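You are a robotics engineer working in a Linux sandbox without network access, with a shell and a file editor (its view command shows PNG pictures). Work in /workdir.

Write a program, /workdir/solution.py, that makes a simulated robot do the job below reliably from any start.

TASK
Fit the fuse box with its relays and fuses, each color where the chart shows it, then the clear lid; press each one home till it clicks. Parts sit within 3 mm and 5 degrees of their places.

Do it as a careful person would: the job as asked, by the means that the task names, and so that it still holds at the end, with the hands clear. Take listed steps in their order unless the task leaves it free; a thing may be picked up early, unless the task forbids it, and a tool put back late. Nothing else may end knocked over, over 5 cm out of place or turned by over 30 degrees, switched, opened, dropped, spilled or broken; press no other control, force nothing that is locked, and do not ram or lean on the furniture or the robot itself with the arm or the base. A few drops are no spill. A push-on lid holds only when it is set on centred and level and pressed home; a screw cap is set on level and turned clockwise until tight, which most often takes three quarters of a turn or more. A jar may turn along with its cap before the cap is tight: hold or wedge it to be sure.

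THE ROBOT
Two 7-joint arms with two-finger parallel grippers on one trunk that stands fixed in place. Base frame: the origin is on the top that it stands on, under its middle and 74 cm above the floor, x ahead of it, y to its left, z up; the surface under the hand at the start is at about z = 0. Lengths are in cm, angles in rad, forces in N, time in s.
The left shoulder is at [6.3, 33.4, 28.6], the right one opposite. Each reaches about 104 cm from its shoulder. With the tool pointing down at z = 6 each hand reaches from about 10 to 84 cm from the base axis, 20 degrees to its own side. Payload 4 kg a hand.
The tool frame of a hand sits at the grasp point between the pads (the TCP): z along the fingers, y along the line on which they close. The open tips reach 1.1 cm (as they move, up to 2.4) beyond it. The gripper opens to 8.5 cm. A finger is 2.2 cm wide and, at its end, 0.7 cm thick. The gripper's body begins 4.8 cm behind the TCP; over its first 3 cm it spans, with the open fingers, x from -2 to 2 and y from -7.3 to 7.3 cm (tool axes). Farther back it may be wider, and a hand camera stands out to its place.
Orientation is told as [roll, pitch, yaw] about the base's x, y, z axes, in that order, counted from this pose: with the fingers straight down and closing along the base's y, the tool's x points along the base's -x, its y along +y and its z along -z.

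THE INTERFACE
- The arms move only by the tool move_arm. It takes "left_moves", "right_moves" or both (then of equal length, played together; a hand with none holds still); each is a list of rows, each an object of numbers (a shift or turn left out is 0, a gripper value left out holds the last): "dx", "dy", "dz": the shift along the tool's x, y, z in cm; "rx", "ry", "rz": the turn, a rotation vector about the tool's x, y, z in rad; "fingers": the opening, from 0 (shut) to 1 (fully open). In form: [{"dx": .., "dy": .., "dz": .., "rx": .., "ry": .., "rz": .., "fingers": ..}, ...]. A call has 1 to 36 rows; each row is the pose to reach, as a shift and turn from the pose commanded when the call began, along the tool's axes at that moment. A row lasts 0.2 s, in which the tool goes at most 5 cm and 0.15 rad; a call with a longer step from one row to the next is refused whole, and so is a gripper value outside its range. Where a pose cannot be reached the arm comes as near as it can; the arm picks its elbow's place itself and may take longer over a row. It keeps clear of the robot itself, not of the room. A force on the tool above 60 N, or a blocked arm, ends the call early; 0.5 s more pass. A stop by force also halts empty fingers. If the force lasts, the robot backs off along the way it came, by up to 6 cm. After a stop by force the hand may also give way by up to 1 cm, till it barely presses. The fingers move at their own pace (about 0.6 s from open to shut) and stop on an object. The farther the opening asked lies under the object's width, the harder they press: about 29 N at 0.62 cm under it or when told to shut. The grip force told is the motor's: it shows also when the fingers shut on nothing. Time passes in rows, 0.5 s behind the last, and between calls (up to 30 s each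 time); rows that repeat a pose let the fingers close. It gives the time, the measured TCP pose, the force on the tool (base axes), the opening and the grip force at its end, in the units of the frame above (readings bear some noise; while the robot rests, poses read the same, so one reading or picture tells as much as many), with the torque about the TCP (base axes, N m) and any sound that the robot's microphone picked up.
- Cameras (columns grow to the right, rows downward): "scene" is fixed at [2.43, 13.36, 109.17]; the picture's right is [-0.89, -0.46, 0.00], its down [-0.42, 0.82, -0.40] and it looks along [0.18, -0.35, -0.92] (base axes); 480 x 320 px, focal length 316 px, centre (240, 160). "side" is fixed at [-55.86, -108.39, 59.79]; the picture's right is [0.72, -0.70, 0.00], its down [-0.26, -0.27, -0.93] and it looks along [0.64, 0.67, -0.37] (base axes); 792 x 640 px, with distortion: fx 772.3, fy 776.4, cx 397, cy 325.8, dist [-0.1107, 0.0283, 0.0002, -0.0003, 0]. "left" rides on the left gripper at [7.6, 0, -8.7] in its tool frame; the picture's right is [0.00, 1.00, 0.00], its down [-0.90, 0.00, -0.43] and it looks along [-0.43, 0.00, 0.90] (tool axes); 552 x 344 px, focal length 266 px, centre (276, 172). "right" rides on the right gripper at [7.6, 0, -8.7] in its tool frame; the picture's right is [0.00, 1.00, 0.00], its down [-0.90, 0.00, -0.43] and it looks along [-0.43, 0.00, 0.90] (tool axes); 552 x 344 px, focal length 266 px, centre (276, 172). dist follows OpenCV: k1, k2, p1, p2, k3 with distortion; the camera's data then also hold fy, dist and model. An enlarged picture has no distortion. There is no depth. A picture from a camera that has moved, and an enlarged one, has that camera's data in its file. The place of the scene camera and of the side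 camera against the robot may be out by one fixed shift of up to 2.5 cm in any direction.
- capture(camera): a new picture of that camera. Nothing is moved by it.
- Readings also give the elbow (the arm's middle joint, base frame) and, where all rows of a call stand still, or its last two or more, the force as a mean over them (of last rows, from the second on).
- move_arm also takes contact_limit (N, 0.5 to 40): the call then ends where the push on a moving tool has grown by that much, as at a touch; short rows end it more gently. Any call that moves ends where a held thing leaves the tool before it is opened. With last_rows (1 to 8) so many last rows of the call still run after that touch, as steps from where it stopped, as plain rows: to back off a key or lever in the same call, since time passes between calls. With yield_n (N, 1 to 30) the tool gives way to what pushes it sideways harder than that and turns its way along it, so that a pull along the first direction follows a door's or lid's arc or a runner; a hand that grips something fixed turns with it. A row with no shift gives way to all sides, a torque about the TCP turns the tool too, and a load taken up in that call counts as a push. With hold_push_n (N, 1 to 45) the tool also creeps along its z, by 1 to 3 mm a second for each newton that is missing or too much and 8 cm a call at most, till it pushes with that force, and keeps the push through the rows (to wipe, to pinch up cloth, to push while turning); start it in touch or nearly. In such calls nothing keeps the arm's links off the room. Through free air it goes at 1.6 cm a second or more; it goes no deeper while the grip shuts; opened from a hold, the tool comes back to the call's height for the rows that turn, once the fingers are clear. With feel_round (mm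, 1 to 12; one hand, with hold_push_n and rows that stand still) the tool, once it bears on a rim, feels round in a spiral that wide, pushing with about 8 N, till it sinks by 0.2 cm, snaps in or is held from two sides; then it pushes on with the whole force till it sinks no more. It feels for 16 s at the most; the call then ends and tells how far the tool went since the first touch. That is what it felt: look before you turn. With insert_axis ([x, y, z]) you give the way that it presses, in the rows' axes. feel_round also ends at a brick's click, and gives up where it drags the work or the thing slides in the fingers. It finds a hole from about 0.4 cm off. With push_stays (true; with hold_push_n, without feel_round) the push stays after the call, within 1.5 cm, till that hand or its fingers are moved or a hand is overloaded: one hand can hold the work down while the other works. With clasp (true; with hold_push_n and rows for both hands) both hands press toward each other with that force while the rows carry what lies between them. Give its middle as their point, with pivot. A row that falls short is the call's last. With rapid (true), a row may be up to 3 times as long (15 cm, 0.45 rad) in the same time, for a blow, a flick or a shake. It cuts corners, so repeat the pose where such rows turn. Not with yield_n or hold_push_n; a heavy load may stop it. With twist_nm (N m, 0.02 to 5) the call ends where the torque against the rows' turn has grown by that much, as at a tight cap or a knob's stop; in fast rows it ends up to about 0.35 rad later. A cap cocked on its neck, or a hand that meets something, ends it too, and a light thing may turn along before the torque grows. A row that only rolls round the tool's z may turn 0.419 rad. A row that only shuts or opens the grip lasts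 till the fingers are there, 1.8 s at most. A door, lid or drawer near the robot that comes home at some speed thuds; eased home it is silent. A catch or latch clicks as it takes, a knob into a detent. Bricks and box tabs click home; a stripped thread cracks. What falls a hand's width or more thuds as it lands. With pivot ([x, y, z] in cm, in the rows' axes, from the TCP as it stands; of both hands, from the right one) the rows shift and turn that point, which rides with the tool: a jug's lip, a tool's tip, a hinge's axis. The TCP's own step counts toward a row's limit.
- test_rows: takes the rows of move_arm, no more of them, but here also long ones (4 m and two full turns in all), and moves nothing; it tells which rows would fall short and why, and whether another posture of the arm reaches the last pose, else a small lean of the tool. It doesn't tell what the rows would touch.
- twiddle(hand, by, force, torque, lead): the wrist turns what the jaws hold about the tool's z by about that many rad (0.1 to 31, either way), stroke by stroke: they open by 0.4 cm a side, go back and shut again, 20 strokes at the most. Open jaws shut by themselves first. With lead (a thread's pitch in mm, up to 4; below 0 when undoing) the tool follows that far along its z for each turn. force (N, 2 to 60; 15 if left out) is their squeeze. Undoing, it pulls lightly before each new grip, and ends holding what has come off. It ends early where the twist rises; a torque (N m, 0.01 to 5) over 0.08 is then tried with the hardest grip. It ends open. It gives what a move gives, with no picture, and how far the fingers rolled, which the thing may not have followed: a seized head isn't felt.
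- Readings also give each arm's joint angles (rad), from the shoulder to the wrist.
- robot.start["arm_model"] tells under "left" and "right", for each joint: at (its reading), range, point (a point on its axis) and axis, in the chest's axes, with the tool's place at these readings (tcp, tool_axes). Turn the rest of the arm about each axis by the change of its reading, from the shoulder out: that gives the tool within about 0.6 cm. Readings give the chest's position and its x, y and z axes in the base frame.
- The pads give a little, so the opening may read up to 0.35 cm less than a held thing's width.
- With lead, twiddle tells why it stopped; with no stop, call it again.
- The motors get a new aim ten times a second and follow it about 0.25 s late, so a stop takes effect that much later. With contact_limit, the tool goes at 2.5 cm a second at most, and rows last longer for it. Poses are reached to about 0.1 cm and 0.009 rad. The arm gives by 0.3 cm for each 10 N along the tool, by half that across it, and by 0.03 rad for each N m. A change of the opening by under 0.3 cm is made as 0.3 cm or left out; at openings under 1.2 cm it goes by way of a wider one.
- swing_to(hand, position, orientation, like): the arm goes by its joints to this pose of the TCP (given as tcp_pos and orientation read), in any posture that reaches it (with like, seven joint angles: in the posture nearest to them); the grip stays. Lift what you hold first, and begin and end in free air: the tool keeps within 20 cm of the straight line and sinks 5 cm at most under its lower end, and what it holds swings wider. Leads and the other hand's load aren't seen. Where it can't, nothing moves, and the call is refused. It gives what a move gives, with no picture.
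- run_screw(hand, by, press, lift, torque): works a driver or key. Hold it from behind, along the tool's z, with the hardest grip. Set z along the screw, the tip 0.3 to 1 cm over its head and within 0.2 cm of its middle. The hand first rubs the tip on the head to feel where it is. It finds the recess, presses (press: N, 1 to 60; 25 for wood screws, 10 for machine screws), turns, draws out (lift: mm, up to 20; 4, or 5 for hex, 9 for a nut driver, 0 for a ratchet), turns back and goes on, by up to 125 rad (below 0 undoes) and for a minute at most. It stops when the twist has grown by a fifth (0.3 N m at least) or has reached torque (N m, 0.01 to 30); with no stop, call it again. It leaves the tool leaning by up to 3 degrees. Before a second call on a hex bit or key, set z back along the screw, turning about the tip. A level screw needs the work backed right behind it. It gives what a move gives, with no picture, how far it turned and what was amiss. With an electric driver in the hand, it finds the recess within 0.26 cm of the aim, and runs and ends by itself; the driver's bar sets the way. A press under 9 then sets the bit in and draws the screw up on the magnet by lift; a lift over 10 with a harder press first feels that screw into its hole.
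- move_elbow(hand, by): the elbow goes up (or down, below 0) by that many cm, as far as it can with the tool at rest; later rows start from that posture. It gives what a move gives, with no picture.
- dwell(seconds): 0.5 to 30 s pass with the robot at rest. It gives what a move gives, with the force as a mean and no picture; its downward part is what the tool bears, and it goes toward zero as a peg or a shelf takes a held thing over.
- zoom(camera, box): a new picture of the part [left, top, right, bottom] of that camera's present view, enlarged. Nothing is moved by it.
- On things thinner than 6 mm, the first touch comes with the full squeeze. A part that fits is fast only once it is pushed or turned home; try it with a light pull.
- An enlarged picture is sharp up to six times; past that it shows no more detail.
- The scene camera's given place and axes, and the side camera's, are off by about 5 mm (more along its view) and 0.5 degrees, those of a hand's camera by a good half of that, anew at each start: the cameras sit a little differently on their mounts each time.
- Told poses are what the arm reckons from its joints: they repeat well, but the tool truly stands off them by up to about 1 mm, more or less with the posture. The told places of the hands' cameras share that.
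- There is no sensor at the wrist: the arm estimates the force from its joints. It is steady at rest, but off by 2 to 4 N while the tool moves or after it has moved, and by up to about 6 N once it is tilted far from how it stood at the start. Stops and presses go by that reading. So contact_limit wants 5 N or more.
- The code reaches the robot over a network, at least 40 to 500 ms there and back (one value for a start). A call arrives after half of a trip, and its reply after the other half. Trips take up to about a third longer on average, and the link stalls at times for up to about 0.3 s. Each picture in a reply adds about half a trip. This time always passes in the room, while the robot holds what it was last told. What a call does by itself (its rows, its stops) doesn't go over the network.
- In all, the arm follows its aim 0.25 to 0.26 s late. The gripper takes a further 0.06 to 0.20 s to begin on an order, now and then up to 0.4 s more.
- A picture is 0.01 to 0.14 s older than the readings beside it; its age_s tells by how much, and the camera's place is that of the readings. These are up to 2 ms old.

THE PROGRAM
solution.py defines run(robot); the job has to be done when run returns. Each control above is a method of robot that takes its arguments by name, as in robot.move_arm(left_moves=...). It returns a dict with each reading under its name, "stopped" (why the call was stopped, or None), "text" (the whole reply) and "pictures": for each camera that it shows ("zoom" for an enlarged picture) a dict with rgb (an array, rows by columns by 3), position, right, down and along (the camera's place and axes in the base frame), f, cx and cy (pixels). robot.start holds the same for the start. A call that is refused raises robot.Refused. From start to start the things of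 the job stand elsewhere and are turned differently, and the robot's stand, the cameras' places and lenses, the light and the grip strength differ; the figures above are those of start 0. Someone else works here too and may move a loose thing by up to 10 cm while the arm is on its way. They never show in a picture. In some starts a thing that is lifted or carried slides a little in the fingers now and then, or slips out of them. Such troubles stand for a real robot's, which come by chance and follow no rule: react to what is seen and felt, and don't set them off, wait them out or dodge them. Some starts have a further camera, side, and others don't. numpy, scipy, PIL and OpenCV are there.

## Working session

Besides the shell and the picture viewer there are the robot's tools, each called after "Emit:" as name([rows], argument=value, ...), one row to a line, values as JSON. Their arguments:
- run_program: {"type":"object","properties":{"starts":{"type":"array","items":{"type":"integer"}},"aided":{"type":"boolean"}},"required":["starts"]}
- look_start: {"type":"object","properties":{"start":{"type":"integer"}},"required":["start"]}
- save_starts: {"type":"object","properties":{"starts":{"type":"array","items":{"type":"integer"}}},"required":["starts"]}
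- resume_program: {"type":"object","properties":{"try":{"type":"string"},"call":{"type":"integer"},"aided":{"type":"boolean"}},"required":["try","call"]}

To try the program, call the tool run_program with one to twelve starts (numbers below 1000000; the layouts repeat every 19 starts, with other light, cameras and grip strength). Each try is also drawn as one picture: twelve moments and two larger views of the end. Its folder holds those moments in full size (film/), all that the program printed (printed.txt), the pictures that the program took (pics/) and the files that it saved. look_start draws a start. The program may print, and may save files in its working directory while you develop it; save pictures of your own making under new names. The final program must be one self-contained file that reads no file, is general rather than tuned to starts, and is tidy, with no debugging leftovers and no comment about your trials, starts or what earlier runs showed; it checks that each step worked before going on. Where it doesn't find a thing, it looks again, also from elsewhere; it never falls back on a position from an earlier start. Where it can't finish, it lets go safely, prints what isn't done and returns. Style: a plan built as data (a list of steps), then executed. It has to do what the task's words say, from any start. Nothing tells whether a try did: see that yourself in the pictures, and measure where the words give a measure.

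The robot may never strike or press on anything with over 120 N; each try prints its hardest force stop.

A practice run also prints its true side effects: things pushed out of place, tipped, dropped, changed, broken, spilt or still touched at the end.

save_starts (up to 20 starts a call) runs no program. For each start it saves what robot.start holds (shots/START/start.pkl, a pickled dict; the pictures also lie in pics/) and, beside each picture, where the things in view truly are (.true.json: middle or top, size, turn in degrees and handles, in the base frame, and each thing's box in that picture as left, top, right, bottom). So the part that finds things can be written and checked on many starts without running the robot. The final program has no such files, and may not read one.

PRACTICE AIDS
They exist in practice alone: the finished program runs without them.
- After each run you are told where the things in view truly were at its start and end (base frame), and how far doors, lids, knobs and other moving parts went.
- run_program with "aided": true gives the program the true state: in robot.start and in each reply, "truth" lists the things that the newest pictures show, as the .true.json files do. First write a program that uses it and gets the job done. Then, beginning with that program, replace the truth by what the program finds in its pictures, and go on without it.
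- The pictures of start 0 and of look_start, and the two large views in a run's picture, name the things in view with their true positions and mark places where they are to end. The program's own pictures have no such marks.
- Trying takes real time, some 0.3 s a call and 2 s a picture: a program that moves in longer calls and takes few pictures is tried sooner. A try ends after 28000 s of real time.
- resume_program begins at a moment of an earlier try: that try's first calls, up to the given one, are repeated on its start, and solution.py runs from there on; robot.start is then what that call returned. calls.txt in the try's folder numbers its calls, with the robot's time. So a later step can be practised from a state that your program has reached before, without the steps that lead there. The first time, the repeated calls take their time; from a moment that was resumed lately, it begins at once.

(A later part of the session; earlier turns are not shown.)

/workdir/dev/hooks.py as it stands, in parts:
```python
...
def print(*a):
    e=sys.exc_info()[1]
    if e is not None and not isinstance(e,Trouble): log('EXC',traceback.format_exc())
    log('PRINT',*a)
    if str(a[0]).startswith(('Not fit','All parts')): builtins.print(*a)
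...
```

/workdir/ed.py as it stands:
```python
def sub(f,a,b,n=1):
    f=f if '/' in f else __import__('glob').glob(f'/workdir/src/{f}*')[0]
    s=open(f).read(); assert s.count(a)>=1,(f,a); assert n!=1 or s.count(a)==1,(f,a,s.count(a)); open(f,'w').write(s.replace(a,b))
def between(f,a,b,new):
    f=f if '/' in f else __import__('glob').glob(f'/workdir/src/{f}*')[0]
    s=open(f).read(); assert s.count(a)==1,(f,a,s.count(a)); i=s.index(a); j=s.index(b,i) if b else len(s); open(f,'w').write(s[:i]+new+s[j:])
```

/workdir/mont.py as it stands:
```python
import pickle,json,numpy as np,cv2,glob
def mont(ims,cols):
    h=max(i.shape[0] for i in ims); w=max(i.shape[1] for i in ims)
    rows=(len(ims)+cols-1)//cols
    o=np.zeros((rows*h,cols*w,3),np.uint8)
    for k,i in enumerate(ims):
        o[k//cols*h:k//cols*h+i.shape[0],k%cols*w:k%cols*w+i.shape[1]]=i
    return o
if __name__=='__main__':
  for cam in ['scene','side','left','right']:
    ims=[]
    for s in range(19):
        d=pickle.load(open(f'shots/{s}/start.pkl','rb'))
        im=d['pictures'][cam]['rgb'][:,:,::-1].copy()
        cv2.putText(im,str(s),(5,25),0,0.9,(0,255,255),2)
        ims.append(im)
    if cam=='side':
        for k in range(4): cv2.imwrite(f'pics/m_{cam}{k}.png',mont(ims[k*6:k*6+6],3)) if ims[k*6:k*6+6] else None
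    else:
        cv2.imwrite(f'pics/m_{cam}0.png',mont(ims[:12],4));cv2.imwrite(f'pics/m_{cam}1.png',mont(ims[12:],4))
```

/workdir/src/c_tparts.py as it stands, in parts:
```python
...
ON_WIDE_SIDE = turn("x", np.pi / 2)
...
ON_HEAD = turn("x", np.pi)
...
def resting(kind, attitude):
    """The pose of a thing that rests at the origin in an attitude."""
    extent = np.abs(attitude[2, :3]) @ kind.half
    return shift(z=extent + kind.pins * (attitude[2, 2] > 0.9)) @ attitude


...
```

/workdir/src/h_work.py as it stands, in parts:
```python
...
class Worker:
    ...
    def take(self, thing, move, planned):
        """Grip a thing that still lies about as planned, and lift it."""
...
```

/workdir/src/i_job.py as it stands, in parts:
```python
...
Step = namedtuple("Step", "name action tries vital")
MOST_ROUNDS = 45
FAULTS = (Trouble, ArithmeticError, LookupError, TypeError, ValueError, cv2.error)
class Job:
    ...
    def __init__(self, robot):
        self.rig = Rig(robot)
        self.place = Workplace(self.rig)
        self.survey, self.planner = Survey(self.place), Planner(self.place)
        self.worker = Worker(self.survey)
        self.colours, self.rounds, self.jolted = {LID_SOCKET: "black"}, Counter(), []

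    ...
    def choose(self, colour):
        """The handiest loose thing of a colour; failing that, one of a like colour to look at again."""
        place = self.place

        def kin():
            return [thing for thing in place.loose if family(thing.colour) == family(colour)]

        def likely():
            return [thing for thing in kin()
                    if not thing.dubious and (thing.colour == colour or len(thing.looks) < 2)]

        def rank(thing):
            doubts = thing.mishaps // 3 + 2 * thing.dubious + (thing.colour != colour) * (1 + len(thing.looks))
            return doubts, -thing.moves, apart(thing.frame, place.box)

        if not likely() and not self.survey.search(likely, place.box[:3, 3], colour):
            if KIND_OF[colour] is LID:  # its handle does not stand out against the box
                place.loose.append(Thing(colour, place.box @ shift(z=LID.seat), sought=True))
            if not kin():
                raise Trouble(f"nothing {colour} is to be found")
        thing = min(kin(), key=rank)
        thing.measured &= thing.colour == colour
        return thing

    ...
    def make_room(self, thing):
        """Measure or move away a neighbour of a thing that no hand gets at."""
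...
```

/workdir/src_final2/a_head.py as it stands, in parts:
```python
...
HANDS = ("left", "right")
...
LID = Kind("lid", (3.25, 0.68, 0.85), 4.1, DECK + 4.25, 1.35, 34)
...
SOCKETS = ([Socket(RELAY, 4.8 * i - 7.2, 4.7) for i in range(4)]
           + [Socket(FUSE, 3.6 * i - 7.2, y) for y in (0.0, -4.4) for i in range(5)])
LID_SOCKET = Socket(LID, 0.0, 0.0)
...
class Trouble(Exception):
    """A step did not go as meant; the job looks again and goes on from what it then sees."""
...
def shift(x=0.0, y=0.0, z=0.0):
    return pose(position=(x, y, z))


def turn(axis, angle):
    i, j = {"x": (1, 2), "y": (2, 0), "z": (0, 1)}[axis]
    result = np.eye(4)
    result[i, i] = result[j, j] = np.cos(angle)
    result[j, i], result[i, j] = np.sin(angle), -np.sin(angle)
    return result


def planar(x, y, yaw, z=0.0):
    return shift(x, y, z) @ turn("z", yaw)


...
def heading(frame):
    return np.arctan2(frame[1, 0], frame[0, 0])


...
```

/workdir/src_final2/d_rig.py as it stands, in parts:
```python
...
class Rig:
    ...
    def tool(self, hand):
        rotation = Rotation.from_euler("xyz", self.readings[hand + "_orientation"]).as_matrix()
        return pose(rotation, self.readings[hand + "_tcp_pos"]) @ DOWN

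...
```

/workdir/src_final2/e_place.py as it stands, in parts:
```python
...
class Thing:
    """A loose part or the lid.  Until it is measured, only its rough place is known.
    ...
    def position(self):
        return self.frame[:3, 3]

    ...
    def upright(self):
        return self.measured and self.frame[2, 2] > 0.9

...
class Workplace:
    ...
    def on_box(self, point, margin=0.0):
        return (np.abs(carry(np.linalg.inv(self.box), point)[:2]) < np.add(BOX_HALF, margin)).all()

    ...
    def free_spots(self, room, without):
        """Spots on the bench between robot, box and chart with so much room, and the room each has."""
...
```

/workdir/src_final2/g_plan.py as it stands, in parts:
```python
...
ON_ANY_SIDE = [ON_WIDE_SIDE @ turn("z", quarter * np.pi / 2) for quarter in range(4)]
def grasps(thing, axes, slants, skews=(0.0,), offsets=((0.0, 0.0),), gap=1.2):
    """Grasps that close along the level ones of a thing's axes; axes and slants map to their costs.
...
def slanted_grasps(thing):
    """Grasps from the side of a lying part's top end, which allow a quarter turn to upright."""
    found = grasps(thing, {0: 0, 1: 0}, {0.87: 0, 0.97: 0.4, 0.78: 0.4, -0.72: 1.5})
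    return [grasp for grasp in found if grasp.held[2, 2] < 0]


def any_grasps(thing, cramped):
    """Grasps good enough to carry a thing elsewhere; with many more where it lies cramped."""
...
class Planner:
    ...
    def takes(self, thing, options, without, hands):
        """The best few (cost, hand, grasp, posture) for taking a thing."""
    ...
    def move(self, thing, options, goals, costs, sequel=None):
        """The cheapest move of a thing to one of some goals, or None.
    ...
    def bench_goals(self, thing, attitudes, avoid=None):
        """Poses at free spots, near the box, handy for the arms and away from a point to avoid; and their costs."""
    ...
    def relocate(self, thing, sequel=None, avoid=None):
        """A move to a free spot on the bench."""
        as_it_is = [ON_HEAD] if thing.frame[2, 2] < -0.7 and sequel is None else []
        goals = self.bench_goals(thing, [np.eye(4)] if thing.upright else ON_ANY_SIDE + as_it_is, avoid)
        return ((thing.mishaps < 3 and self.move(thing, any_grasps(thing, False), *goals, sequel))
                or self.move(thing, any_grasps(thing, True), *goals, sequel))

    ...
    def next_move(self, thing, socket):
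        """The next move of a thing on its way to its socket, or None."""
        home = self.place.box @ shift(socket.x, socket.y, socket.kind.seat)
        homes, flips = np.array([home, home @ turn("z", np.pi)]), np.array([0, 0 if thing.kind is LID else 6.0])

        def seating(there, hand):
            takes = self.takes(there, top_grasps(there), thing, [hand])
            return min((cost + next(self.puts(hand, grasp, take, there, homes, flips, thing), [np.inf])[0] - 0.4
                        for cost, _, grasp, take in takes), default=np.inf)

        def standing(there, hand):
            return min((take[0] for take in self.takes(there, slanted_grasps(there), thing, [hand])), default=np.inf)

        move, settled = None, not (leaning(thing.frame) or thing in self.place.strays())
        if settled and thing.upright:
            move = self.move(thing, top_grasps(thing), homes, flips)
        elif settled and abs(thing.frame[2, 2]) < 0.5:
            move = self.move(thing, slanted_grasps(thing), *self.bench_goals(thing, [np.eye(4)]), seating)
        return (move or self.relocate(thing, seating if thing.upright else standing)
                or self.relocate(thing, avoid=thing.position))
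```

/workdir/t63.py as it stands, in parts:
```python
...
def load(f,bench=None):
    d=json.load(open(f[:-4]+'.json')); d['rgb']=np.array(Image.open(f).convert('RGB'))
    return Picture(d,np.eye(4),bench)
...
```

```bash
cd /workdir && cat > t68.py <<'P'
from ld import *
import types
class U(pickle.Unpickler):
    def find_class(self,m,n):
        import ld
        return getattr(ld,n) if hasattr(ld,n) and not m.startswith(('numpy','collections','builtins','copyreg')) else super().find_class(m,n)
def ST(f): return U(open(f,'rb')).load()[1]
if __name__=='__main__':
    job=ST('runs/031_start206/state0741.pkl'); place,pl=job.place,job.planner
    for t in place.loose: print(t,t.position.round(1),t.measured,t.moves,t.mishaps,t.dubious)
    th=max(place.loose,key=lambda t:t.moves); so=SOCKETS[0]
    def standing(there, hand): return min((take[0] for take in pl.takes(there, slanted_grasps(there), th, [hand])), default=np.inf)
    for drop in (0,1):
        if drop: place.loose=[t for t in place.loose if not(t.kind is LID and t.position[1]<18)]
        goals,costs=pl.bench_goals(th,ON_ANY_SIDE); print('spots',np.unique(goals[:,:2,3].round(),axis=0).tolist())
        for cr in (False,True):
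            g=any_grasps(th,cr); tk=pl.takes(th,g,th,HANDS)
            print(cr,[(round(c,1),h,round(float(np.arccos(-x.tool[2,2])),2)) for c,h,x,_ in tk])
            t0=time.time(); m=pl.move(th,g,goals,costs,standing); print('move',m and (m.cost,m.goal[:3,3]),time.time()-t0)
            m=pl.move(th,g,goals,costs); print('no sequel',m and (m.cost,m.goal[:3,3]))
P
python3 t68.py
```

```text
pink fuse [ 33.1 -25.5   0.8] False 0 0 False
blue fuse [ 16.3 -31.7   0.8] False 0 0 False
green fuse [ 14.2 -22.4   0.8] False 0 0 False
green fuse [12.9 -9.1  0.8] False 0 0 False
gray relay [18.7 16.9  1.4] False 0 0 False
lid [40.2 23.6  5.5] False 0 0 False
red fuse [ 27.5 -48.    0.8] False 0 0 False
blue fuse [ 24.6 -35.5   0.8] False 0 0 False
white relay [ 4.3 14.4  1.4] False 0 0 False
pink fuse [  1.2 -26.8   0.8] False 0 0 False
orange relay [20.  38.1  1.4] False 0 0 False
red fuse [ 26.6 -53.4   0.8] False 0 0 False
yellow fuse [ 13.  -36.2   0.8] False 0 0 False
yellow fuse [39.2 -5.2  0.8] False 0 0 False
gray relay [ 39.  -15.    1.3] True 39 2 False
lid [45.  14.5  5.5] False 0 0 True
spots [[9.0, -15.0], [12.0, 12.0], [18.0, 9.0], [21.0, 24.0], [24.0, -27.0], [27.0, 12.0], [36.0, -18.0], [36.0, -12.0], [36.0, 0.0], [39.0, -33.0], [39.0, -24.0], [42.0, -18.0], [42.0, -12.0], [45.0, -6.0]]
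False [(np.float64(0.7), 'right', 0.0), (np.float64(0.7), 'left', 0.0), (np.float64(0.9), 'left', 0.0), (np.float64(1.0), 'right', 0.25), (np.float64(1.0), 'left', 0.25), (np.float64(1.0), 'right', 0.0), (np.float64(1.3), 'left', 0.25), (np.float64(1.4), 'left', 0.25), (np.float64(1.5), 'right', 0.25), (np.float64(1.7), 'right', 0.25), (np.float64(1.8), 'left', 0.5), (np.float64(1.8), 'right', 0.25), (np.float64(1.8), 'left', 0.25), (np.float64(1.9), 'left', 0.5), (np.float64(1.9), 'left', 0.9), (np.float64(2.0), 'right', 0.25), (np.float64(2.1), 'left', 0.25), (np.float64(2.1), 'right', 0.25), (np.float64(2.2), 'right', 0.5), (np.float64(2.2), 'right', 0.0), (np.float64(2.2), 'right', 0.0), (np.float64(2.2), 'right', 0.5), (np.float64(2.6), 'left', 0.0), (np.float64(2.7), 'left', 0.5)]
move (np.float64(4.81335414407582), array([ 42. , -12. ,   1.2])) 2.2040019035339355
no sequel (np.float64(4.385847013286793), array([45. , -6. ,  1.2]))
True [(np.float64(0.7), 'right', 0.0), (np.float64(0.7), 'left', 0.0), (np.float64(0.8), 'right', 0.1), (np.float64(0.8), 'left', 0.1), (np.float64(0.9), 'left', 0.0), (np.float64(0.9), 'right', 0.1), (np.float64(0.9), 'right', 0.2), (np.float64(0.9), 'right', 0.1), (np.float64(1.0), 'left', 0.2), (np.float64(1.0), 'right', 0.0), (np.float64(1.0), 'right', 0.3), (np.float64(1.1), 'left', 0.1), (np.float64(1.2), 'right', 0.4), (np.float64(1.2), 'left', 0.2), (np.float64(1.3), 'right', 0.2), (np.float64(1.3), 'right', 0.0), (np.float64(1.3), 'right', 0.0), (np.float64(1.3), 'right', 0.0), (np.float64(1.3), 'right', 0.0), (np.float64(1.3), 'right', 0.0), (np.float64(1.3), 'right', 0.0), (np.float64(1.3), 'right', 0.0), (np.float64(1.3), 'right', 0.0), (np.float64(1.3), 'left', 0.0)]
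move None 3.4160959720611572
no sequel None
spots [[9.0, -15.0], [12.0, 12.0], [18.0, 9.0], [24.0, -27.0], [24.0, 12.0], [30.0, 12.0], [36.0, -18.0], [36.0, -12.0], [36.0, 0.0], [36.0, 12.0], [39.0, -24.0], [39.0, 6.0], [42.0, -18.0], [42.0, -12.0], [45.0, -6.0], [45.0, 3.0]]
False [(np.float64(0.7), 'right', 0.0), (np.float64(0.7), 'left', 0.0), (np.float64(0.9), 'left', 0.0), (np.float64(1.0), 'right', 0.25), (np.float64(1.0), 'left', 0.25), (np.float64(1.0), 'right', 0.0), (np.float64(1.3), 'left', 0.25), (np.float64(1.4), 'left', 0.25), (np.float64(1.5), 'right', 0.25), (np.float64(1.7), 'right', 0.25), (np.float64(1.8), 'left', 0.5), (np.float64(1.8), 'right', 0.25), (np.float64(1.8), 'left', 0.25), (np.float64(1.9), 'left', 0.5), (np.float64(1.9), 'left', 0.9), (np.float64(2.0), 'right', 0.25), (np.float64(2.1), 'left', 0.25), (np.float64(2.1), 'right', 0.25), (np.float64(2.2), 'right', 0.5), (np.float64(2.2), 'right', 0.0), (np.float64(2.2), 'right', 0.0), (np.float64(2.2), 'right', 0.5), (np.float64(2.6), 'left', 0.0), (np.float64(2.7), 'left', 0.5)]
move (np.float64(4.0132552170560665), array([45. ,  3. ,  1.2])) 1.8653953075408936
no sequel (np.float64(3.6490922353801682), array([39. ,  6. ,  1.2]))
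True [(np.float64(0.7), 'right', 0.0), (np.float64(0.7), 'left', 0.0), (np.float64(0.8), 'right', 0.1), (np.float64(0.8), 'left', 0.1), (np.float64(0.9), 'left', 0.0), (np.float64(0.9), 'right', 0.1), (np.float64(0.9), 'right', 0.2), (np.float64(0.9), 'right', 0.1), (np.float64(1.0), 'left', 0.2), (np.float64(1.0), 'right', 0.0), (np.float64(1.0), 'right', 0.3), (np.float64(1.1), 'left', 0.1), (np.float64(1.2), 'right', 0.4), (np.float64(1.2), 'left', 0.2), (np.float64(1.3), 'right', 0.2), (np.float64(1.3), 'right', 0.0), (np.float64(1.3), 'right', 0.0), (np.float64(1.3), 'right', 0.0), (np.float64(1.3), 'right', 0.0), (np.float64(1.3), 'right', 0.0), (np.float64(1.3), 'right', 0.0), (np.float64(1.3), 'right', 0.0), (np.float64(1.3), 'right', 0.0), (np.float64(1.3), 'left', 0.0)]
move None 2.920750617980957
no sequel None
```

```bash
cd /workdir && python3 - <<'P'
from ed import *
sub('g_','''    """Grasps from the side of a lying part's top end, which allow a quarter turn to upright."""
    found = grasps(thing, {0: 0, 1: 0}, {0.87: 0, 0.97: 0.4, 0.78: 0.4, -0.72: 1.5})
    return [grasp for grasp in found if grasp.held[2, 2] < 0]
''','''    """Grasps that allow a quarter turn toward upright; of a lying part, from the side of its top end."""
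    found = grasps(thing, {0: 0, 1: 0}, {0.87: 0, 0.97: 0.4, 0.78: 0.4, -0.72: 1.5})
    return [grasp for grasp in found if grasp.held[2, 2] < 0 or thing.frame[2, 2] < -0.5]
''')
sub('g_','''        as_it_is = [ON_HEAD] if thing.frame[2, 2] < -0.7 and sequel is None else []
        goals = self.bench_goals(thing, [np.eye(4)] if thing.upright else ON_ANY_SIDE + as_it_is, avoid)
''','''        rise = thing.frame[2, 2]
        on_end = [np.eye(4) if rise > 0 else ON_HEAD] if abs(rise) > 0.5 and sequel is None else []
        goals = self.bench_goals(thing, [np.eye(4)] if thing.upright else ON_ANY_SIDE + on_end, avoid)
''')
sub('g_','''            move = self.move(thing, slanted_grasps(thing), *self.bench_goals(thing, [np.eye(4)]), seating)
''','''            move = self.move(thing, slanted_grasps(thing), *self.bench_goals(thing, [np.eye(4)]), seating)
        elif settled:
            move = self.move(thing, slanted_grasps(thing), *self.bench_goals(thing, ON_ANY_SIDE), standing)
''')
sub('e_','return self.measured and self.frame[2, 2] > 0.9','return self.measured and self.frame[2, 2] > 0.8')
sub('i_','MOST_ROUNDS = 45','ROUNDS_A_TRY = 10')
sub('i_','''        self.colours, self.rounds, self.jolted = {LID_SOCKET: "black"}, Counter(), []''','''        self.colours, self.jolted = {LID_SOCKET: "black"}, []''')
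sub('i_','''        place = self.place
        while socket not in place.fitted:
            self.rounds[socket] += 1
            if self.rounds[socket] > MOST_ROUNDS:
                raise Trouble("the moves lead nowhere")
''','''        place, rounds = self.place, itertools.count(1)
        while socket not in place.fitted:
            if next(rounds) > ROUNDS_A_TRY:
                raise Trouble("the moves have not led home yet")
''')
P
sed -n '/    def fit(self/,/    def make_room/p' src/i_job.py; cat t16.py
```

```text
    def fit(self, socket):
        """Bring a thing of the socket's colour home in it, move by move."""
        place, rounds = self.place, itertools.count(1)
        while socket not in place.fitted:
            if next(rounds) > ROUNDS_A_TRY:
                raise Trouble("the moves have not led home yet")
            colour = self.colours[socket]
            thing = next(iter(place.strays()), None) or self.choose(colour)
            try:
                if not thing.measured:
                    self.survey.inspect(thing)
                    continue
                if thing.kind is LID:
                    self.mind_jolts(thing)
                wanted = thing.colour == colour
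                move = self.planner.next_move(thing, socket) if wanted else self.planner.relocate(thing)
                if move:
                    self.worker.carry_out(thing, move, socket)
                else:
                    self.make_room(thing)
            except Trouble:
                thing.mishaps += 1
                thing.measured &= thing.mishaps < 2
                raise

    def mind_jolts(self, lid):
        """If the lid has come down on the fitted parts, press them home again once it is off."""
        if lid in self.place.strays() or leaning(lid.frame):
            self.jolted = list(self.place.fitted)
        else:
            while self.jolted:
                self.worker.press_again(self.jolted.pop())

    def make_room(self, thing):
from ld import *
import re
class Fake:
    class Refused(Exception): pass
    def __init__(s,st): s.start=pickle.load(open(f'shots/{st}/start.pkl','rb'))
def true_frame(t):
    k=KIND_OF['black' if 'lid' in t['name'] else t['name'].split()[0]]
    if k is LID: return planar(*t['centre'][:2],np.radians(t['yaw']),t['centre'][2]+2.05)
    return shift(*t['centre'])@turn('z',np.radians(t['yaw']))@turn('x',np.radians(t['tilt']))@shift(z=k.pins/2)
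def world(st):
    tr={}
    for f in glob.glob(f'shots/{st}/pics/*.true.json'):
        for t in json.load(open(f))['things']: tr[t['name'],round(t['centre'][0]),round(t['centre'][1])]=t
    rig=Rig(Fake(st)); place=Workplace(rig); place.doubt=0
    ch=[t for t in tr.values() if 'chart' in t['name']][0]
    place.chart=planar(*ch['centre'][:2],np.radians(ch['yaw']))
    p=Picture(rig.readings['pictures']['scene'],np.eye(4))
    b,sc=find_box(p,shift(45,0),45)
    if (carry(np.linalg.inv(b),place.chart[:3,3]))[1]<0: b=b@turn('z',np.pi)
    place.box=b
    tmp=[Thing('black' if 'lid' in t['name'] else t['name'].split()[0],true_frame(t),True) for t in tr.values() if 'chart' not in t['name']]
    seen=sum([sightings(p,c,np.zeros(p.shape,bool),np.zeros(p.shape,bool)) for c in HUE_RANGES],[]); d=[]
    for t in tmp:
        c=[s for s in seen if s[0]==t.colour and np.linalg.norm(s[1][:2]-t.position[:2])<4 and t.kind is FUSE]
        if c and np.linalg.norm(t.position-place.box[:3,3])<35: d.append(t.position[:2]-c[0][1][:2])
    place.box=shift(*np.median(d,0))@b
    place.fence_in(place.box,WORK_SPAN)
    things=[Thing('black' if 'lid' in t['name'] else t['name'].split()[0],true_frame(t),True) for t in tr.values() if 'chart' not in t['name']]
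    return rig,place,things,sc
LEN=[]
COL=['gray', 'orange', 'white', 'gray', 'green', 'pink', 'red', 'blue', 'yellow', 'blue', 'pink', 'yellow', 'red', 'green']
if __name__=='__main__':
  for st in map(int,sys.argv[1:]):
    rig,place,things,sc=world(st); place.loose=things
    rig.readings=dict(rig.readings)
    for h in HANDS: rig.readings[h+'_joint angles']=place.rest[h]
    pl=Planner(place); t0=time.time(); out=[]
    for col,so in list(zip(COL,SOCKETS))+[('black',Socket(LID,0,0))]:
        c=[t for t in place.loose if t.colour==col]
        if not c: out.append(col+':missing'); continue
        t=c[0]; txt=''
        for n in range(4):
            m=pl.next_move(t,so)
            if m is None: txt+=f'!FAIL{t.position.round()}'; break
            if abs(np.linalg.inv(m.grasp.tool)@t.frame-m.grasp.held).max()>.01: txt+='s'
            txt+=m.hand[0].upper()+(str(int(m.cost)) if m.cost>6 else '')
            t1=time.time(); j0=rig.joints(m.hand)
            for nm,a,b,sp in (('a',j0,m.take,place.space(m.hand,m.grasp.opening)),('b',m.take,m.put,place.space(m.hand,m.grasp.width,(t.kind,m.grasp.held),t))):
                r=place.route(m.hand,a,b,sp)
                if r is None: txt+='!'+nm; pickle.dump((st,m.hand,a,b,sp.rods,sp.blocks,sp.low_blocks,sp.tool_balls),open(f'dev/rf_{st}_{len(out)}_{n}{nm}.pkl','wb'))
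                else: LEN.append((len(r),np.abs(np.diff(np.vstack([a,r]),axis=0)).max(1).sum(),time.time()-t1))
            for h in HANDS: rig.readings[h+'_joint angles']=place.rest[h]
            rig.readings[m.hand+'_joint angles']=m.put
            t.frame=m.goal
            if place.on_box(t.position):
                place.loose.remove(t); place.fitted[so]=t
                if (t.frame*place.box)[0,0]+(t.frame*place.box)[1,0]<0 and col!='black': txt+='f'
                break
        else: txt+='!LOOP'
        out.append(txt)
    print(st,xyz(place.box),round(sc,2),' '.join(out),round(time.time()-t0,1),np.mean(LEN,0),flush=True)
```

```bash
cd /workdir && cat > t69.py <<'P'
from t68 import *
import random
from multiprocessing import Pool
def case(a):
    f,seed=a; rng=np.random.default_rng(seed); job=ST(f); place,pl,rig=job.place,job.planner,job.rig
    todo=[s for s in SOCKETS if s not in place.fitted]
    if not todo or len(job.colours)<5: return None
    so=todo[0]; c=[t for t in place.loose if t.colour==job.colours[so]]
    if not c: return None
    th=c[0]; place.loose.remove(th); place.shunned=[]
    spots,_=place.free_spots(2.2,None)
    d=np.linalg.norm(spots-place.box[:3,3],axis=1); spots=spots[d<32]
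    att=['head','head','head','side','up'][seed%5]
    A={'head':ON_HEAD,'up':np.eye(4),'side':ON_ANY_SIDE[rng.integers(4)]}[att]
    th=Thing(th.colour,shift(*spots[rng.integers(len(spots))])@turn('z',rng.uniform(0,6.28))@resting(th.kind,A),True,[th.colour]); place.loose.append(th)
    p0=th.position.round()
    def at(hand,q):
        for h in HANDS: rig.readings[h+'_joint angles']=place.rest[h]
        if hand: rig.readings[hand+'_joint angles']=q
    at(None,None); tk=pl.takes(th,any_grasps(th,False),th,HANDS)
    if tk: at(tk[0][1],tk[0][3])
    txt=[]
    def inspect(o):
        o.frame=planar(*o.position[:2],heading(o.frame))@resting(o.kind,np.eye(4) if o.kind is LID else ON_WIDE_SIDE); o.measured=True; txt.append('i')
        if o.dubious: place.loose.remove(o)
    def carry_out(t,m,s=None):
        at(m.hand,m.put); t.frame=m.goal; z=m.goal[2,2]
        if place.on_box(t.position):
            place.fitted[so]=t; txt.append('HOME' if (t.frame*place.box)[:2,0].sum()>0 else 'HOMEflip')
        else: txt.append(('u' if z>.9 else 'h' if z<-.9 else 's') if t is th else 'x')
    job.survey.inspect=inspect; job.worker.carry_out=carry_out; t0=time.time()
    for n in range(14):
        m=pl.next_move(th,so)
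        try: carry_out(th,m) if m else job.make_room(th)
        except Trouble: txt.append('STUCK'); break
        if so in place.fitted: break
    return f[9:],str(th),att,p0,' '.join(txt),round(time.time()-t0)
if __name__=='__main__':
    fs=sorted(glob.glob('runs/031_*/state*.pkl')+glob.glob('runs/026_*/state*.pkl')); random.seed(int(sys.argv[1])); random.shuffle(fs)
    with Pool(2) as P:
        for r in P.imap_unordered(case,[(f,i+1000*int(sys.argv[1])) for i,f in enumerate(fs[:int(sys.argv[2])])]):
            if r: print(*r,flush=True)
P
OMP_NUM_THREADS=1 OPENBLAS_NUM_THREADS=1 timeout 560 python3 t69.py 1 240 > o3.txt 2>&1; wc -l o3.txt; sed -E 's/^[^ ]+ [a-z]+ [a-z]+ ([a-z]+) \[[^]]*\] (.*) [0-9]+$/\1: \2/' o3.txt | sort | uniq -c | sort -rn
```

```text
146 o3.txt
     78 head: s u HOME
     30 up: HOME
     16 side: s u HOME
     11 side: u HOME
      9 head: h s u HOME
      1 up: u HOME
      1 head: h h s u HOME
```

```bash
cd /workdir && python3 lint.py; ./mk dev/hooks.py dev/r8.py
```

```text
unused run
unused __str__
```

Emit:
run_program(starts=[206,207,208,209,210,212,213,214,215,216], aided=true)

```text
start 206: the program ran to its end; ended at 2396 s after 1106 calls; force stops 0; side effects: none; picture: runs/032_start206/film.png
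truly, at the start (base frame, cm): green fuse middle [12.3, -8.4, 0.7], turned 60.0 degrees; pink fuse middle [0.8, -26.5, 0.7], turned 30.0 degrees; red fuse middle [25.7, -52.8, 0.7], turned 123.0 degrees; blue fuse middle [15.6, -31.0, 0.7], turned -5.0 degrees; yellow fuse middle [13.0, -36.6, 0.7], turned -34.0 degrees; blue fuse middle [23.9, -34.9, 0.7], turned -145.0 degrees; pink fuse middle [32.7, -25.1, 0.7], turned 82.0 degrees; yellow fuse middle [36.5, -11.5, 0.7], turned 37.0 degrees; red fuse middle [26.7, -47.4, 0.7], turned -178.0 degrees; green fuse middle [13.5, -21.7, 0.7], turned 12.0 degrees; gray relay middle [18.5, 17.1, 1.2], turned -164.0 degrees; orange relay middle [20.1, 39.5, 1.2], turned -1.0 degrees; white relay middle [3.9, 15.7, 1.2], turned 3.0 degrees; gray relay middle [12.0, -15.7, 1.2], turned -86.0 degrees; clear lid middle [40.4, 24.2, 2.9], turned 149.0 degrees; fuse chart middle [58.5, -12.3, 13.3], turned -104.0 degrees
truly, at the end (base frame, cm): pink fuse middle [19.4, -4.4, 4.2], turned -90.0 degrees; red fuse middle [19.4, -11.6, 4.2], turned -90.0 degrees; blue fuse middle [23.8, -11.6, 4.2], turned -90.0 degrees; yellow fuse middle [19.4, -8.0, 4.2], turned -91.0 degrees; blue fuse middle [19.4, -0.8, 4.2], turned -90.0 degrees; pink fuse middle [23.8, -4.4, 4.2], turned -90.0 degrees; yellow fuse middle [23.8, -15.2, 4.2], turned -90.0 degrees; red fuse middle [23.8, -8.0, 4.2], turned -90.0 degrees; green fuse middle [19.4, -15.2, 4.2], turned -90.0 degrees; gray relay middle [28.5, -15.2, 4.8], turned -90.0 degrees; orange relay middle [28.5, -5.6, 4.8], turned -90.0 degrees; white relay middle [28.5, -10.4, 4.8], turned -90.0 degrees; gray relay middle [28.5, -0.8, 4.8], turned -90.0 degrees; clear lid middle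 [24.0, -8.0, 6.2], turned 90.0 degrees
All parts and the lid have clicked home.

start 207: the program ran to its end; ended at 2543 s after 1169 calls; force stops 0; side effects: none; picture: runs/032_start207/film.png
truly, at the start (base frame, cm): green fuse middle [45.1, -39.6, 0.7], turned 176.0 degrees; pink fuse middle [35.3, -16.3, 0.7], turned -137.0 degrees; red fuse middle [22.3, 17.3, 0.7], turned -29.0 degrees; blue fuse middle [36.9, -25.2, 0.7], turned -16.0 degrees; yellow fuse middle [37.4, -11.1, 0.7], turned -162.0 degrees; blue fuse middle [30.5, -25.7, 0.7], turned 125.0 degrees; pink fuse middle [15.9, -33.8, 0.7], turned 143.0 degrees; yellow fuse middle [22.3, -27.9, 0.7], turned -120.0 degrees; red fuse middle [44.5, -3.3, 0.7], turned -21.0 degrees; green fuse middle [11.7, -5.5, 0.7], turned 149.0 degrees; gray relay middle [8.6, 23.8, 1.2], turned -129.0 degrees; orange relay middle [19.0, -6.1, 1.2], turned 7.0 degrees; white relay middle [32.8, 49.1, 1.2], turned 134.0 degrees; gray relay middle [39.4, -1.7, 1.2], turned -50.0 degrees; clear lid middle [45.0, 27.2, 2.9], turned -122.0 degrees; fuse chart middle [62.4, -11.1, 13.3], turned -74.0 degrees
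truly, at the end (base frame, cm): green fuse middle [24.4, -5.2, 4.2], turned -90.0 degrees; pink fuse middle [28.8, 5.6, 4.2], turned -90.0 degrees; red fuse middle [28.8, 2.0, 4.2], turned -91.0 degrees; blue fuse middle [24.4, 9.2, 4.2], turned -91.0 degrees; yellow fuse middle [28.8, -5.2, 4.2], turned -90.0 degrees; blue fuse middle [28.8, -1.6, 4.2], turned -91.0 degrees; pink fuse middle [24.4, 5.6, 4.2], turned -90.0 degrees; yellow fuse middle [24.4, 2.0, 4.2], turned -90.0 degrees; red fuse middle [24.4, -1.6, 4.2], turned -90.0 degrees; green fuse middle [28.8, 9.2, 4.2], turned -90.0 degrees; gray relay middle [33.5, -5.2, 4.8], turned -90.0 degrees; orange relay middle [33.5, 4.4, 4.8], turned -90.0 degrees; white relay middle [33.5, -0.4, 4.8], turned -90.0 degrees; gray relay middle [33.5, 9.2, 4.8], turned -90.0 degrees; clear lid middle [29.0, 2.0, 6.2], turned -90.0 degrees
All parts and the lid have clicked home.

start 208: the program ran to its end; ended at 2334 s after 1034 calls; force stops 0; side effects: none; picture: runs/032_start208/film.png
truly, at the start (base frame, cm): green fuse middle [31.7, -25.6, 0.7], turned -28.0 degrees; pink fuse middle [27.4, -10.3, 0.7], turned 4.0 degrees; red fuse middle [17.2, 20.9, 0.7], turned -33.0 degrees; blue fuse middle [24.5, -33.5, 0.7], turned -100.0 degrees; yellow fuse middle [38.7, 3.9, 0.7], turned -53.0 degrees; blue fuse middle [21.8, -9.1, 0.7], turned 138.0 degrees; pink fuse middle [45.0, -2.4, 0.7], turned -96.0 degrees; yellow fuse middle [46.3, 2.9, 0.7], turned -18.0 degrees; red fuse middle [40.6, 9.2, 0.7], turned 16.0 degrees; green fuse middle [21.0, -26.2, 0.7], turned 22.0 degrees; gray relay middle [20.3, 49.1, 1.2], turned 92.0 degrees; orange relay middle [16.6, 42.9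, 1.2], turned 85.0 degrees; white relay middle [20.2, 28.5, 1.2], turned -157.0 degrees; gray relay middle [27.4, 52.9, 1.2], turned -117.0 degrees; clear lid middle [36.7, 31.6, 2.9], turned -106.0 degrees; fuse chart middle [60.2, 3.3, 13.3], turned -92.0 degrees
truly, at the end (base frame, cm): green fuse middle [28.8, 14.2, 4.2], turned -90.0 degrees; pink fuse middle [28.8, 10.6, 4.2], turned -89.0 degrees; red fuse middle [24.4, 3.4, 4.2], turned -90.0 degrees; blue fuse middle [24.4, 14.2, 4.2], turned -90.0 degrees; yellow fuse middle [28.8, -0.2, 4.2], turned -89.0 degrees; blue fuse middle [28.8, 3.4, 4.2], turned -90.0 degrees; pink fuse middle [24.4, 10.6, 4.2], turned -90.0 degrees; yellow fuse middle [24.4, 7.0, 4.2], turned -90.0 degrees; red fuse middle [28.8, 7.0, 4.2], turned -90.0 degrees; green fuse middle [24.4, -0.2, 4.2], turned -90.0 degrees; gray relay middle [33.5, 14.2, 4.8], turned -90.0 degrees; orange relay middle [33.5, 9.4, 4.8], turned -90.0 degrees; white relay middle [33.5, 4.6, 4.8], turned -90.0 degrees; gray relay middle [33.5, -0.2, 4.8], turned -90.0 degrees; clear lid middle [29.0, 7.0, 6.2], turned -90.0 degrees
All parts and the lid have clicked home.

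start 209: the program ran to its end; ended at 2744 s after 1368 calls; force stops 0; side effects: none; picture: runs/032_start209/film.png
truly, at the start (base frame, cm): green fuse middle [32.4, -30.2, 0.7], turned 127.0 degrees; pink fuse middle [36.0, -22.3, 0.7], turned 175.0 degrees; red fuse middle [19.4, -8.3, 0.7], turned 96.0 degrees; blue fuse middle [16.8, -57.3, 0.7], turned -128.0 degrees; yellow fuse middle [14.9, -0.5, 0.7], turned 38.0 degrees; blue fuse middle [44.5, -45.3, 0.7], turned 147.0 degrees; pink fuse middle [19.2, -27.4, 0.7], turned -5.0 degrees; yellow fuse middle [34.5, -42.2, 0.7], turned -2.0 degrees; red fuse middle [39.7, -11.1, 0.7], turned -45.0 degrees; green fuse middle [45.0, -17.7, 0.7], turned -94.0 degrees; gray relay middle [15.7, 4.9, 1.2], turned -90.0 degrees; orange relay middle [11.6, -14.3, 1.2], turned -142.0 degrees; white relay middle [18.9, 13.4, 1.2], turned 20.0 degrees; gray relay middle [41.9, 2.4, 1.2], turned -59.0 degrees; clear lid middle [35.7, 22.1, 2.9], turned -107.0 degrees; fuse chart middle [60.1, -13.0, 13.3], turned -94.0 degrees
truly, at the end (base frame, cm): green fuse middle [24.4, -15.2, 4.2], turned -90.0 degrees; pink fuse middle [28.8, -4.4, 4.2], turned -91.0 degrees; red fuse middle [24.4, -11.6, 4.2], turned -90.0 degrees; blue fuse middle [24.4, -0.8, 4.2], turned -91.0 degrees; yellow fuse middle [28.8, -15.2, 4.2], turned -90.0 degrees; blue fuse middle [28.8, -11.6, 4.2], turned -91.0 degrees; pink fuse middle [24.4, -4.4, 4.2], turned -90.0 degrees; yellow fuse middle [24.4, -8.0, 4.2], turned -91.0 degrees; red fuse middle [28.8, -8.0, 4.2], turned -90.0 degrees; green fuse middle [28.8, -0.8, 4.2], turned -90.0 degrees; gray relay middle [33.5, -0.8, 4.8], turned -90.0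 degrees; orange relay middle [33.5, -5.6, 4.8], turned -90.0 degrees; white relay middle [33.5, -10.4, 4.8], turned -90.0 degrees; gray relay middle [33.5, -15.2, 4.8], turned -90.0 degrees; clear lid middle [29.0, -8.0, 6.2], turned 90.0 degrees
All parts and the lid have clicked home.

start 210: the program ran to its end; ended at 2830 s after 1431 calls; force stops 0; side effects: none; picture: runs/032_start210/film.png
truly, at the start (base frame, cm): green fuse middle [24.0, -48.6, 0.7], turned -20.0 degrees; pink fuse middle [2.3, -21.5, 0.7], turned -64.0 degrees; red fuse middle [28.9, -27.5, 0.7], turned 75.0 degrees; blue fuse middle [40.5, -47.6, 0.7], turned 118.0 degrees; yellow fuse middle [14.7, -20.4, 0.7], turned -116.0 degrees; blue fuse middle [32.8, -34.9, 0.7], turned 170.0 degrees; pink fuse middle [19.6, -36.4, 0.7], turned 43.0 degrees; yellow fuse middle [34.7, -10.7, 0.7], turned 177.0 degrees; red fuse middle [20.9, -41.7, 0.7], turned -61.0 degrees; green fuse middle [31.0, -54.9, 0.7], turned 69.0 degrees; gray relay middle [2.3, 17.6, 1.2], turned 20.0 degrees; orange relay middle [12.1, -15.2, 1.2], turned -30.0 degrees; white relay middle [17.0, 21.9, 1.2], turned 124.0 degrees; gray relay middle [7.1, 8.0, 1.2], turned -105.0 degrees; clear lid middle [39.6, 17.2, 2.9], turned -95.0 degrees; fuse chart middle [48.2, -17.8, 13.3], turned -93.0 degrees
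truly, at the end (base frame, cm): green fuse middle [23.8, -0.8, 4.2], turned -89.0 degrees; pink fuse middle [23.8, -4.4, 4.2], turned -90.0 degrees; red fuse middle [23.8, -8.0, 4.2], turned -90.0 degrees; blue fuse middle [19.4, -0.8, 4.2], turned -91.0 degrees; yellow fuse middle [23.8, -15.2, 4.2], turned -89.0 degrees; blue fuse middle [23.8, -11.6, 4.2], turned -90.0 degrees; pink fuse middle [19.4, -4.4, 4.2], turned -90.0 degrees; yellow fuse middle [19.4, -8.0, 4.2], turned -90.0 degrees; red fuse middle [19.4, -11.6, 4.2], turned -90.0 degrees; green fuse middle [19.4, -15.2, 4.2], turned -91.0 degrees; gray relay middle [28.5, -0.8, 4.8], turned -90.0 degrees; orange relay middle [28.5, -5.6, 4.8], turned -90.0 degrees; white relay middle [28.5, -10.4, 4.8], turned -90.0 degrees; gray relay middle [28.5, -15.2, 4.8], turned -90.0 degrees; clear lid middle [24.0, -8.0, 6.2], turned 90.0 degrees
All parts and the lid have clicked home.

start 212: the program ran to its end; ended at 3815 s after 1800 calls; force stops 0; side effects: none; picture: runs/032_start212/film.png
truly, at the start (base frame, cm): green fuse middle [29.0, 22.5, 0.7], turned -57.0 degrees; pink fuse middle [33.6, 8.5, 0.7], turned 22.0 degrees; red fuse middle [10.2, 5.5, 0.7], turned 149.0 degrees; blue fuse middle [12.0, 22.5, 0.7], turned -121.0 degrees; yellow fuse middle [43.4, -4.4, 0.7], turned 114.0 degrees; blue fuse middle [67.9, 12.7, 0.7], turned 153.0 degrees; pink fuse middle [11.6, -2.7, 0.7], turned -152.0 degrees; yellow fuse middle [29.2, 10.6, 0.7], turned 37.0 degrees; red fuse middle [38.4, 24.2, 0.7], turned -114.0 degrees; green fuse middle [17.8, -2.1, 0.7], turned 113.0 degrees; gray relay middle [66.9, -0.9, 1.2], turned 62.0 degrees; orange relay middle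 [74.7, 15.6, 1.2], turned -85.0 degrees; white relay middle [72.8, 28.6, 1.2], turned -161.0 degrees; gray relay middle [53.8, -3.7, 1.2], turned 79.0 degrees; clear lid middle [82.4, -14.2, 2.9], turned -101.0 degrees; fuse chart middle [46.8, -21.1, 13.3], turned 180.0 degrees
truly, at the end (base frame, cm): green fuse middle [59.2, 6.2, 4.2], turned 180.0 degrees; pink fuse middle [55.6, 6.2, 4.2], turned 180.0 degrees; red fuse middle [48.4, 10.6, 4.2], turned 180.0 degrees; blue fuse middle [59.2, 10.6, 4.2], turned 180.0 degrees; yellow fuse middle [44.8, 6.2, 4.2], turned -179.0 degrees; blue fuse middle [48.4, 6.2, 4.2], turned -180.0 degrees; pink fuse middle [55.6, 10.6, 4.2], turned 180.0 degrees; yellow fuse middle [52.0, 10.6, 4.2], turned -180.0 degrees; red fuse middle [52.0, 6.2, 4.2], turned -180.0 degrees; green fuse middle [44.8, 10.6, 4.2], turned 179.0 degrees; gray relay middle [44.8, 1.5, 4.8], turned 180.0 degrees; orange relay middle [54.4, 1.5, 4.8], turned -180.0 degrees; white relay middle [49.6, 1.5, 4.8], turned 180.0 degrees; gray relay middle [59.2, 1.5, 4.8], turned -180.0 degrees; clear lid middle [52.0, 6.0, 6.2], turned 180.0 degrees
All parts and the lid have clicked home.

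start 213: the program ran to its end; ended at 2382 s after 1170 calls; force stops 0; side effects: none; picture: runs/032_start213/film.png
truly, at the start (base frame, cm): green fuse middle [16.0, 16.9, 0.7], turned 54.0 degrees; pink fuse middle [26.0, -3.8, 0.7], turned 96.0 degrees; red fuse middle [14.3, 6.8, 0.7], turned -2.0 degrees; blue fuse middle [39.4, -16.1, 0.7], turned -16.0 degrees; yellow fuse middle [23.3, 12.5, 0.7], turned -110.0 degrees; blue fuse middle [39.1, 4.8, 0.7], turned -50.0 degrees; pink fuse middle [40.3, 10.2, 0.7], turned 110.0 degrees; yellow fuse middle [18.5, 10.6, 0.7], turned 92.0 degrees; red fuse middle [34.0, -6.3, 0.7], turned 48.0 degrees; green fuse middle [28.6, -21.5, 0.7], turned 86.0 degrees; gray relay middle [22.7, 49.6, 1.2], turned 125.0 degrees; orange relay middle [12.4, 64.5, 1.2], turned 141.0 degrees; white relay middle [16.8, 27.0, 1.2], turned 34.0 degrees; gray relay middle [25.8, 61.6, 1.2], turned -53.0 degrees; clear lid middle [50.3, 61.1, 2.9], turned -124.0 degrees; fuse chart middle [58.7, 22.7, 13.3], turned -88.0 degrees
truly, at the end (base frame, cm): green fuse middle [28.8, 34.2, 4.3], turned -90.0 degrees; pink fuse middle [24.4, 30.6, 4.2], turned -90.0 degrees; red fuse middle [28.8, 27.0, 4.2], turned -90.0 degrees; blue fuse middle [24.4, 34.2, 4.2], turned -89.0 degrees; yellow fuse middle [24.4, 27.0, 4.2], turned -89.0 degrees; blue fuse middle [28.8, 23.4, 4.2], turned -90.0 degrees; pink fuse middle [28.8, 30.6, 4.2], turned -90.0 degrees; yellow fuse middle [28.8, 19.8, 4.2], turned -90.0 degrees; red fuse middle [24.4, 23.4, 4.2], turned -89.0 degrees; green fuse middle [24.4, 19.8, 4.2], turned -89.0 degrees; gray relay middle [33.5, 34.2, 4.8], turned -90.0 degrees; orange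 relay middle [33.5, 29.4, 4.8], turned -90.0 degrees; white relay middle [33.5, 24.6, 4.8], turned -90.0 degrees; gray relay middle [33.5, 19.8, 4.8], turned -90.0 degrees; clear lid middle [29.0, 27.0, 6.2], turned 90.0 degrees; cork gasket middle [24.0, -68.0, 1.8], turned -90.0 degrees
All parts and the lid have clicked home.

start 214: the program ran to its end; ended at 2509 s after 1123 calls; force stops 0; side effects: none; picture: runs/032_start214/film.png
truly, at the start (base frame, cm): green fuse middle [14.0, 6.9, 0.7], turned -70.0 degrees; pink fuse middle [38.8, 12.8, 0.7], turned -61.0 degrees; red fuse middle [33.7, 12.7, 0.7], turned 171.0 degrees; blue fuse middle [15.0, -7.9, 0.7], turned 144.0 degrees; yellow fuse middle [15.7, 0.2, 0.7], turned 100.0 degrees; blue fuse middle [34.9, 1.6, 0.7], turned 25.0 degrees; pink fuse middle [52.2, 15.7, 0.7], turned -97.0 degrees; yellow fuse middle [34.4, -11.7, 0.7], turned 86.0 degrees; red fuse middle [62.1, 17.8, 0.7], turned 84.0 degrees; green fuse middle [26.3, 3.7, 0.7], turned -38.0 degrees; gray relay middle [61.2, 32.4, 1.2], turned -101.0 degrees; orange relay middle [88.1, 12.5, 1.2], turned 178.0 degrees; white relay middle [90.1, -5.6, 1.2], turned 122.0 degrees; gray relay middle [89.5, 19.9, 1.2], turned 31.0 degrees; clear lid middle [76.3, 2.2, 2.9], turned -93.0 degrees; fuse chart middle [46.2, -28.6, 13.3], turned 168.0 degrees
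truly, at the end (base frame, cm): green fuse middle [44.8, 10.6, 4.2], turned -180.0 degrees; pink fuse middle [55.6, 10.6, 4.2], turned -180.0 degrees; red fuse middle [48.4, 10.6, 4.2], turned 180.0 degrees; blue fuse middle [59.2, 10.6, 4.2], turned -180.0 degrees; yellow fuse middle [52.0, 10.6, 4.2], turned -180.0 degrees; blue fuse middle [48.4, 6.2, 4.2], turned 180.0 degrees; pink fuse middle [55.6, 6.2, 4.2], turned -180.0 degrees; yellow fuse middle [44.8, 6.2, 4.2], turned -180.0 degrees; red fuse middle [52.0, 6.2, 4.2], turned -180.0 degrees; green fuse middle [59.2, 6.2, 4.2], turned 180.0 degrees; gray relay middle [59.2, 1.5, 4.8], turned -180.0 degrees; orange relay middle [54.4, 1.5, 4.8], turned 180.0 degrees; white relay middle [49.6, 1.5, 4.8], turned -180.0 degrees; gray relay middle [44.8, 1.5, 4.8], turned 180.0 degrees; clear lid middle [52.0, 6.0, 6.2], turned 0.0 degrees
All parts and the lid have clicked home.

start 215: the program ran to its end; ended at 2932 s after 1273 calls; force stops 0; side effects: none; picture: runs/032_start215/film.png
truly, at the start (base frame, cm): green fuse middle [15.7, -11.3, 0.7], turned 131.0 degrees; pink fuse middle [26.0, -14.7, 0.7], turned -15.0 degrees; red fuse middle [4.3, -9.5, 0.7], turned -83.0 degrees; blue fuse middle [22.1, -26.9, 0.7], turned -170.0 degrees; yellow fuse middle [25.0, -19.5, 0.7], turned 65.0 degrees; blue fuse middle [7.2, 12.0, 0.7], turned -69.0 degrees; pink fuse middle [31.3, -33.9, 0.7], turned -166.0 degrees; yellow fuse middle [-1.5, -11.1, 0.7], turned -118.0 degrees; red fuse middle [36.2, 0.1, 0.7], turned -179.0 degrees; green fuse middle [33.1, -17.6, 0.7], turned -148.0 degrees; gray relay middle [32.1, 16.6, 1.2], turned 60.0 degrees; orange relay middle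 [13.9, 11.5, 1.2], turned 98.0 degrees; white relay middle [6.5, 20.0, 1.2], turned -15.0 degrees; gray relay middle [13.7, 2.7, 1.2], turned -16.0 degrees; clear lid middle [43.0, 33.5, 2.9], turned 144.0 degrees; fuse chart middle [54.5, -9.0, 13.3], turned -76.0 degrees
truly, at the end (base frame, cm): green fuse middle [23.8, 9.2, 4.2], turned -90.0 degrees; pink fuse middle [23.8, 5.6, 4.2], turned -90.0 degrees; red fuse middle [19.4, -1.6, 4.2], turned -90.0 degrees; blue fuse middle [19.4, 9.2, 4.2], turned -91.0 degrees; yellow fuse middle [23.8, -5.2, 4.2], turned -90.0 degrees; blue fuse middle [23.8, -1.6, 4.2], turned -90.0 degrees; pink fuse middle [19.4, 5.6, 4.2], turned -90.0 degrees; yellow fuse middle [19.4, 2.0, 4.2], turned -90.0 degrees; red fuse middle [23.8, 2.0, 4.2], turned -89.0 degrees; green fuse middle [19.4, -5.2, 4.2], turned -90.0 degrees; gray relay middle [28.5, -5.2, 4.8], turned -90.0 degrees; orange relay middle [28.5, 4.4, 4.8], turned -90.0 degrees; white relay middle [28.5, -0.4, 4.8], turned -90.0 degrees; gray relay middle [28.5, 9.2, 4.8], turned -90.0 degrees; clear lid middle [24.0, 2.0, 6.2], turned 90.0 degrees
All parts and the lid have clicked home.

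start 216: the program ran to its end; ended at 2652 s after 1371 calls; force stops 0; side effects: none; picture: runs/032_start216/film.png
truly, at the start (base frame, cm): green fuse middle [20.8, -52.0, 0.7], turned 83.0 degrees; pink fuse middle [32.2, -27.6, 0.7], turned 6.0 degrees; red fuse middle [27.7, -37.3, 0.7], turned -61.0 degrees; blue fuse middle [23.6, -30.3, 0.7], turned 96.0 degrees; yellow fuse middle [37.1, -30.7, 0.7], turned -84.0 degrees; blue fuse middle [7.2, -46.3, 0.7], turned 99.0 degrees; pink fuse middle [39.6, -45.9, 0.7], turned -27.0 degrees; yellow fuse middle [6.3, -17.6, 0.7], turned 3.0 degrees; red fuse middle [14.7, -40.0, 0.7], turned -61.0 degrees; green fuse middle [17.7, -21.8, 0.7], turned 100.0 degrees; gray relay middle [32.8, 8.6, 1.2], turned -127.0 degrees; orange relay middle [39.4, -10.5, 1.2], turned -137.0 degrees; white relay middle [36.6, -0.7, 1.2], turned 144.0 degrees; gray relay middle [3.1, 10.1, 1.2], turned -15.0 degrees; clear lid middle [48.7, 26.4, 2.9], turned 11.0 degrees; fuse chart middle [57.9, -13.9, 13.3], turned -104.0 degrees
truly, at the end (base frame, cm): green fuse middle [19.4, -15.2, 4.2], turned -89.0 degrees; pink fuse middle [23.8, -4.4, 4.2], turned -90.0 degrees; red fuse middle [23.8, -8.0, 4.2], turned -89.0 degrees; blue fuse middle [23.8, -11.6, 4.2], turned -89.0 degrees; yellow fuse middle [19.4, -8.0, 4.2], turned -89.0 degrees; blue fuse middle [19.4, -0.8, 4.2], turned -90.0 degrees; pink fuse middle [19.4, -4.4, 4.2], turned -90.0 degrees; yellow fuse middle [23.8, -15.2, 4.2], turned -90.0 degrees; red fuse middle [19.4, -11.6, 4.2], turned -90.0 degrees; green fuse middle [23.8, -0.8, 4.2], turned -90.0 degrees; gray relay middle [28.5, -0.8, 4.8], turned -90.0 degrees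; orange relay middle [28.5, -5.6, 4.8], turned -90.0 degrees; white relay middle [28.5, -10.4, 4.8], turned -90.0 degrees; gray relay middle [28.5, -15.2, 4.8], turned -90.0 degrees; clear lid middle [24.0, -8.0, 6.2], turned -90.0 degrees
All parts and the lid have clicked home.
```

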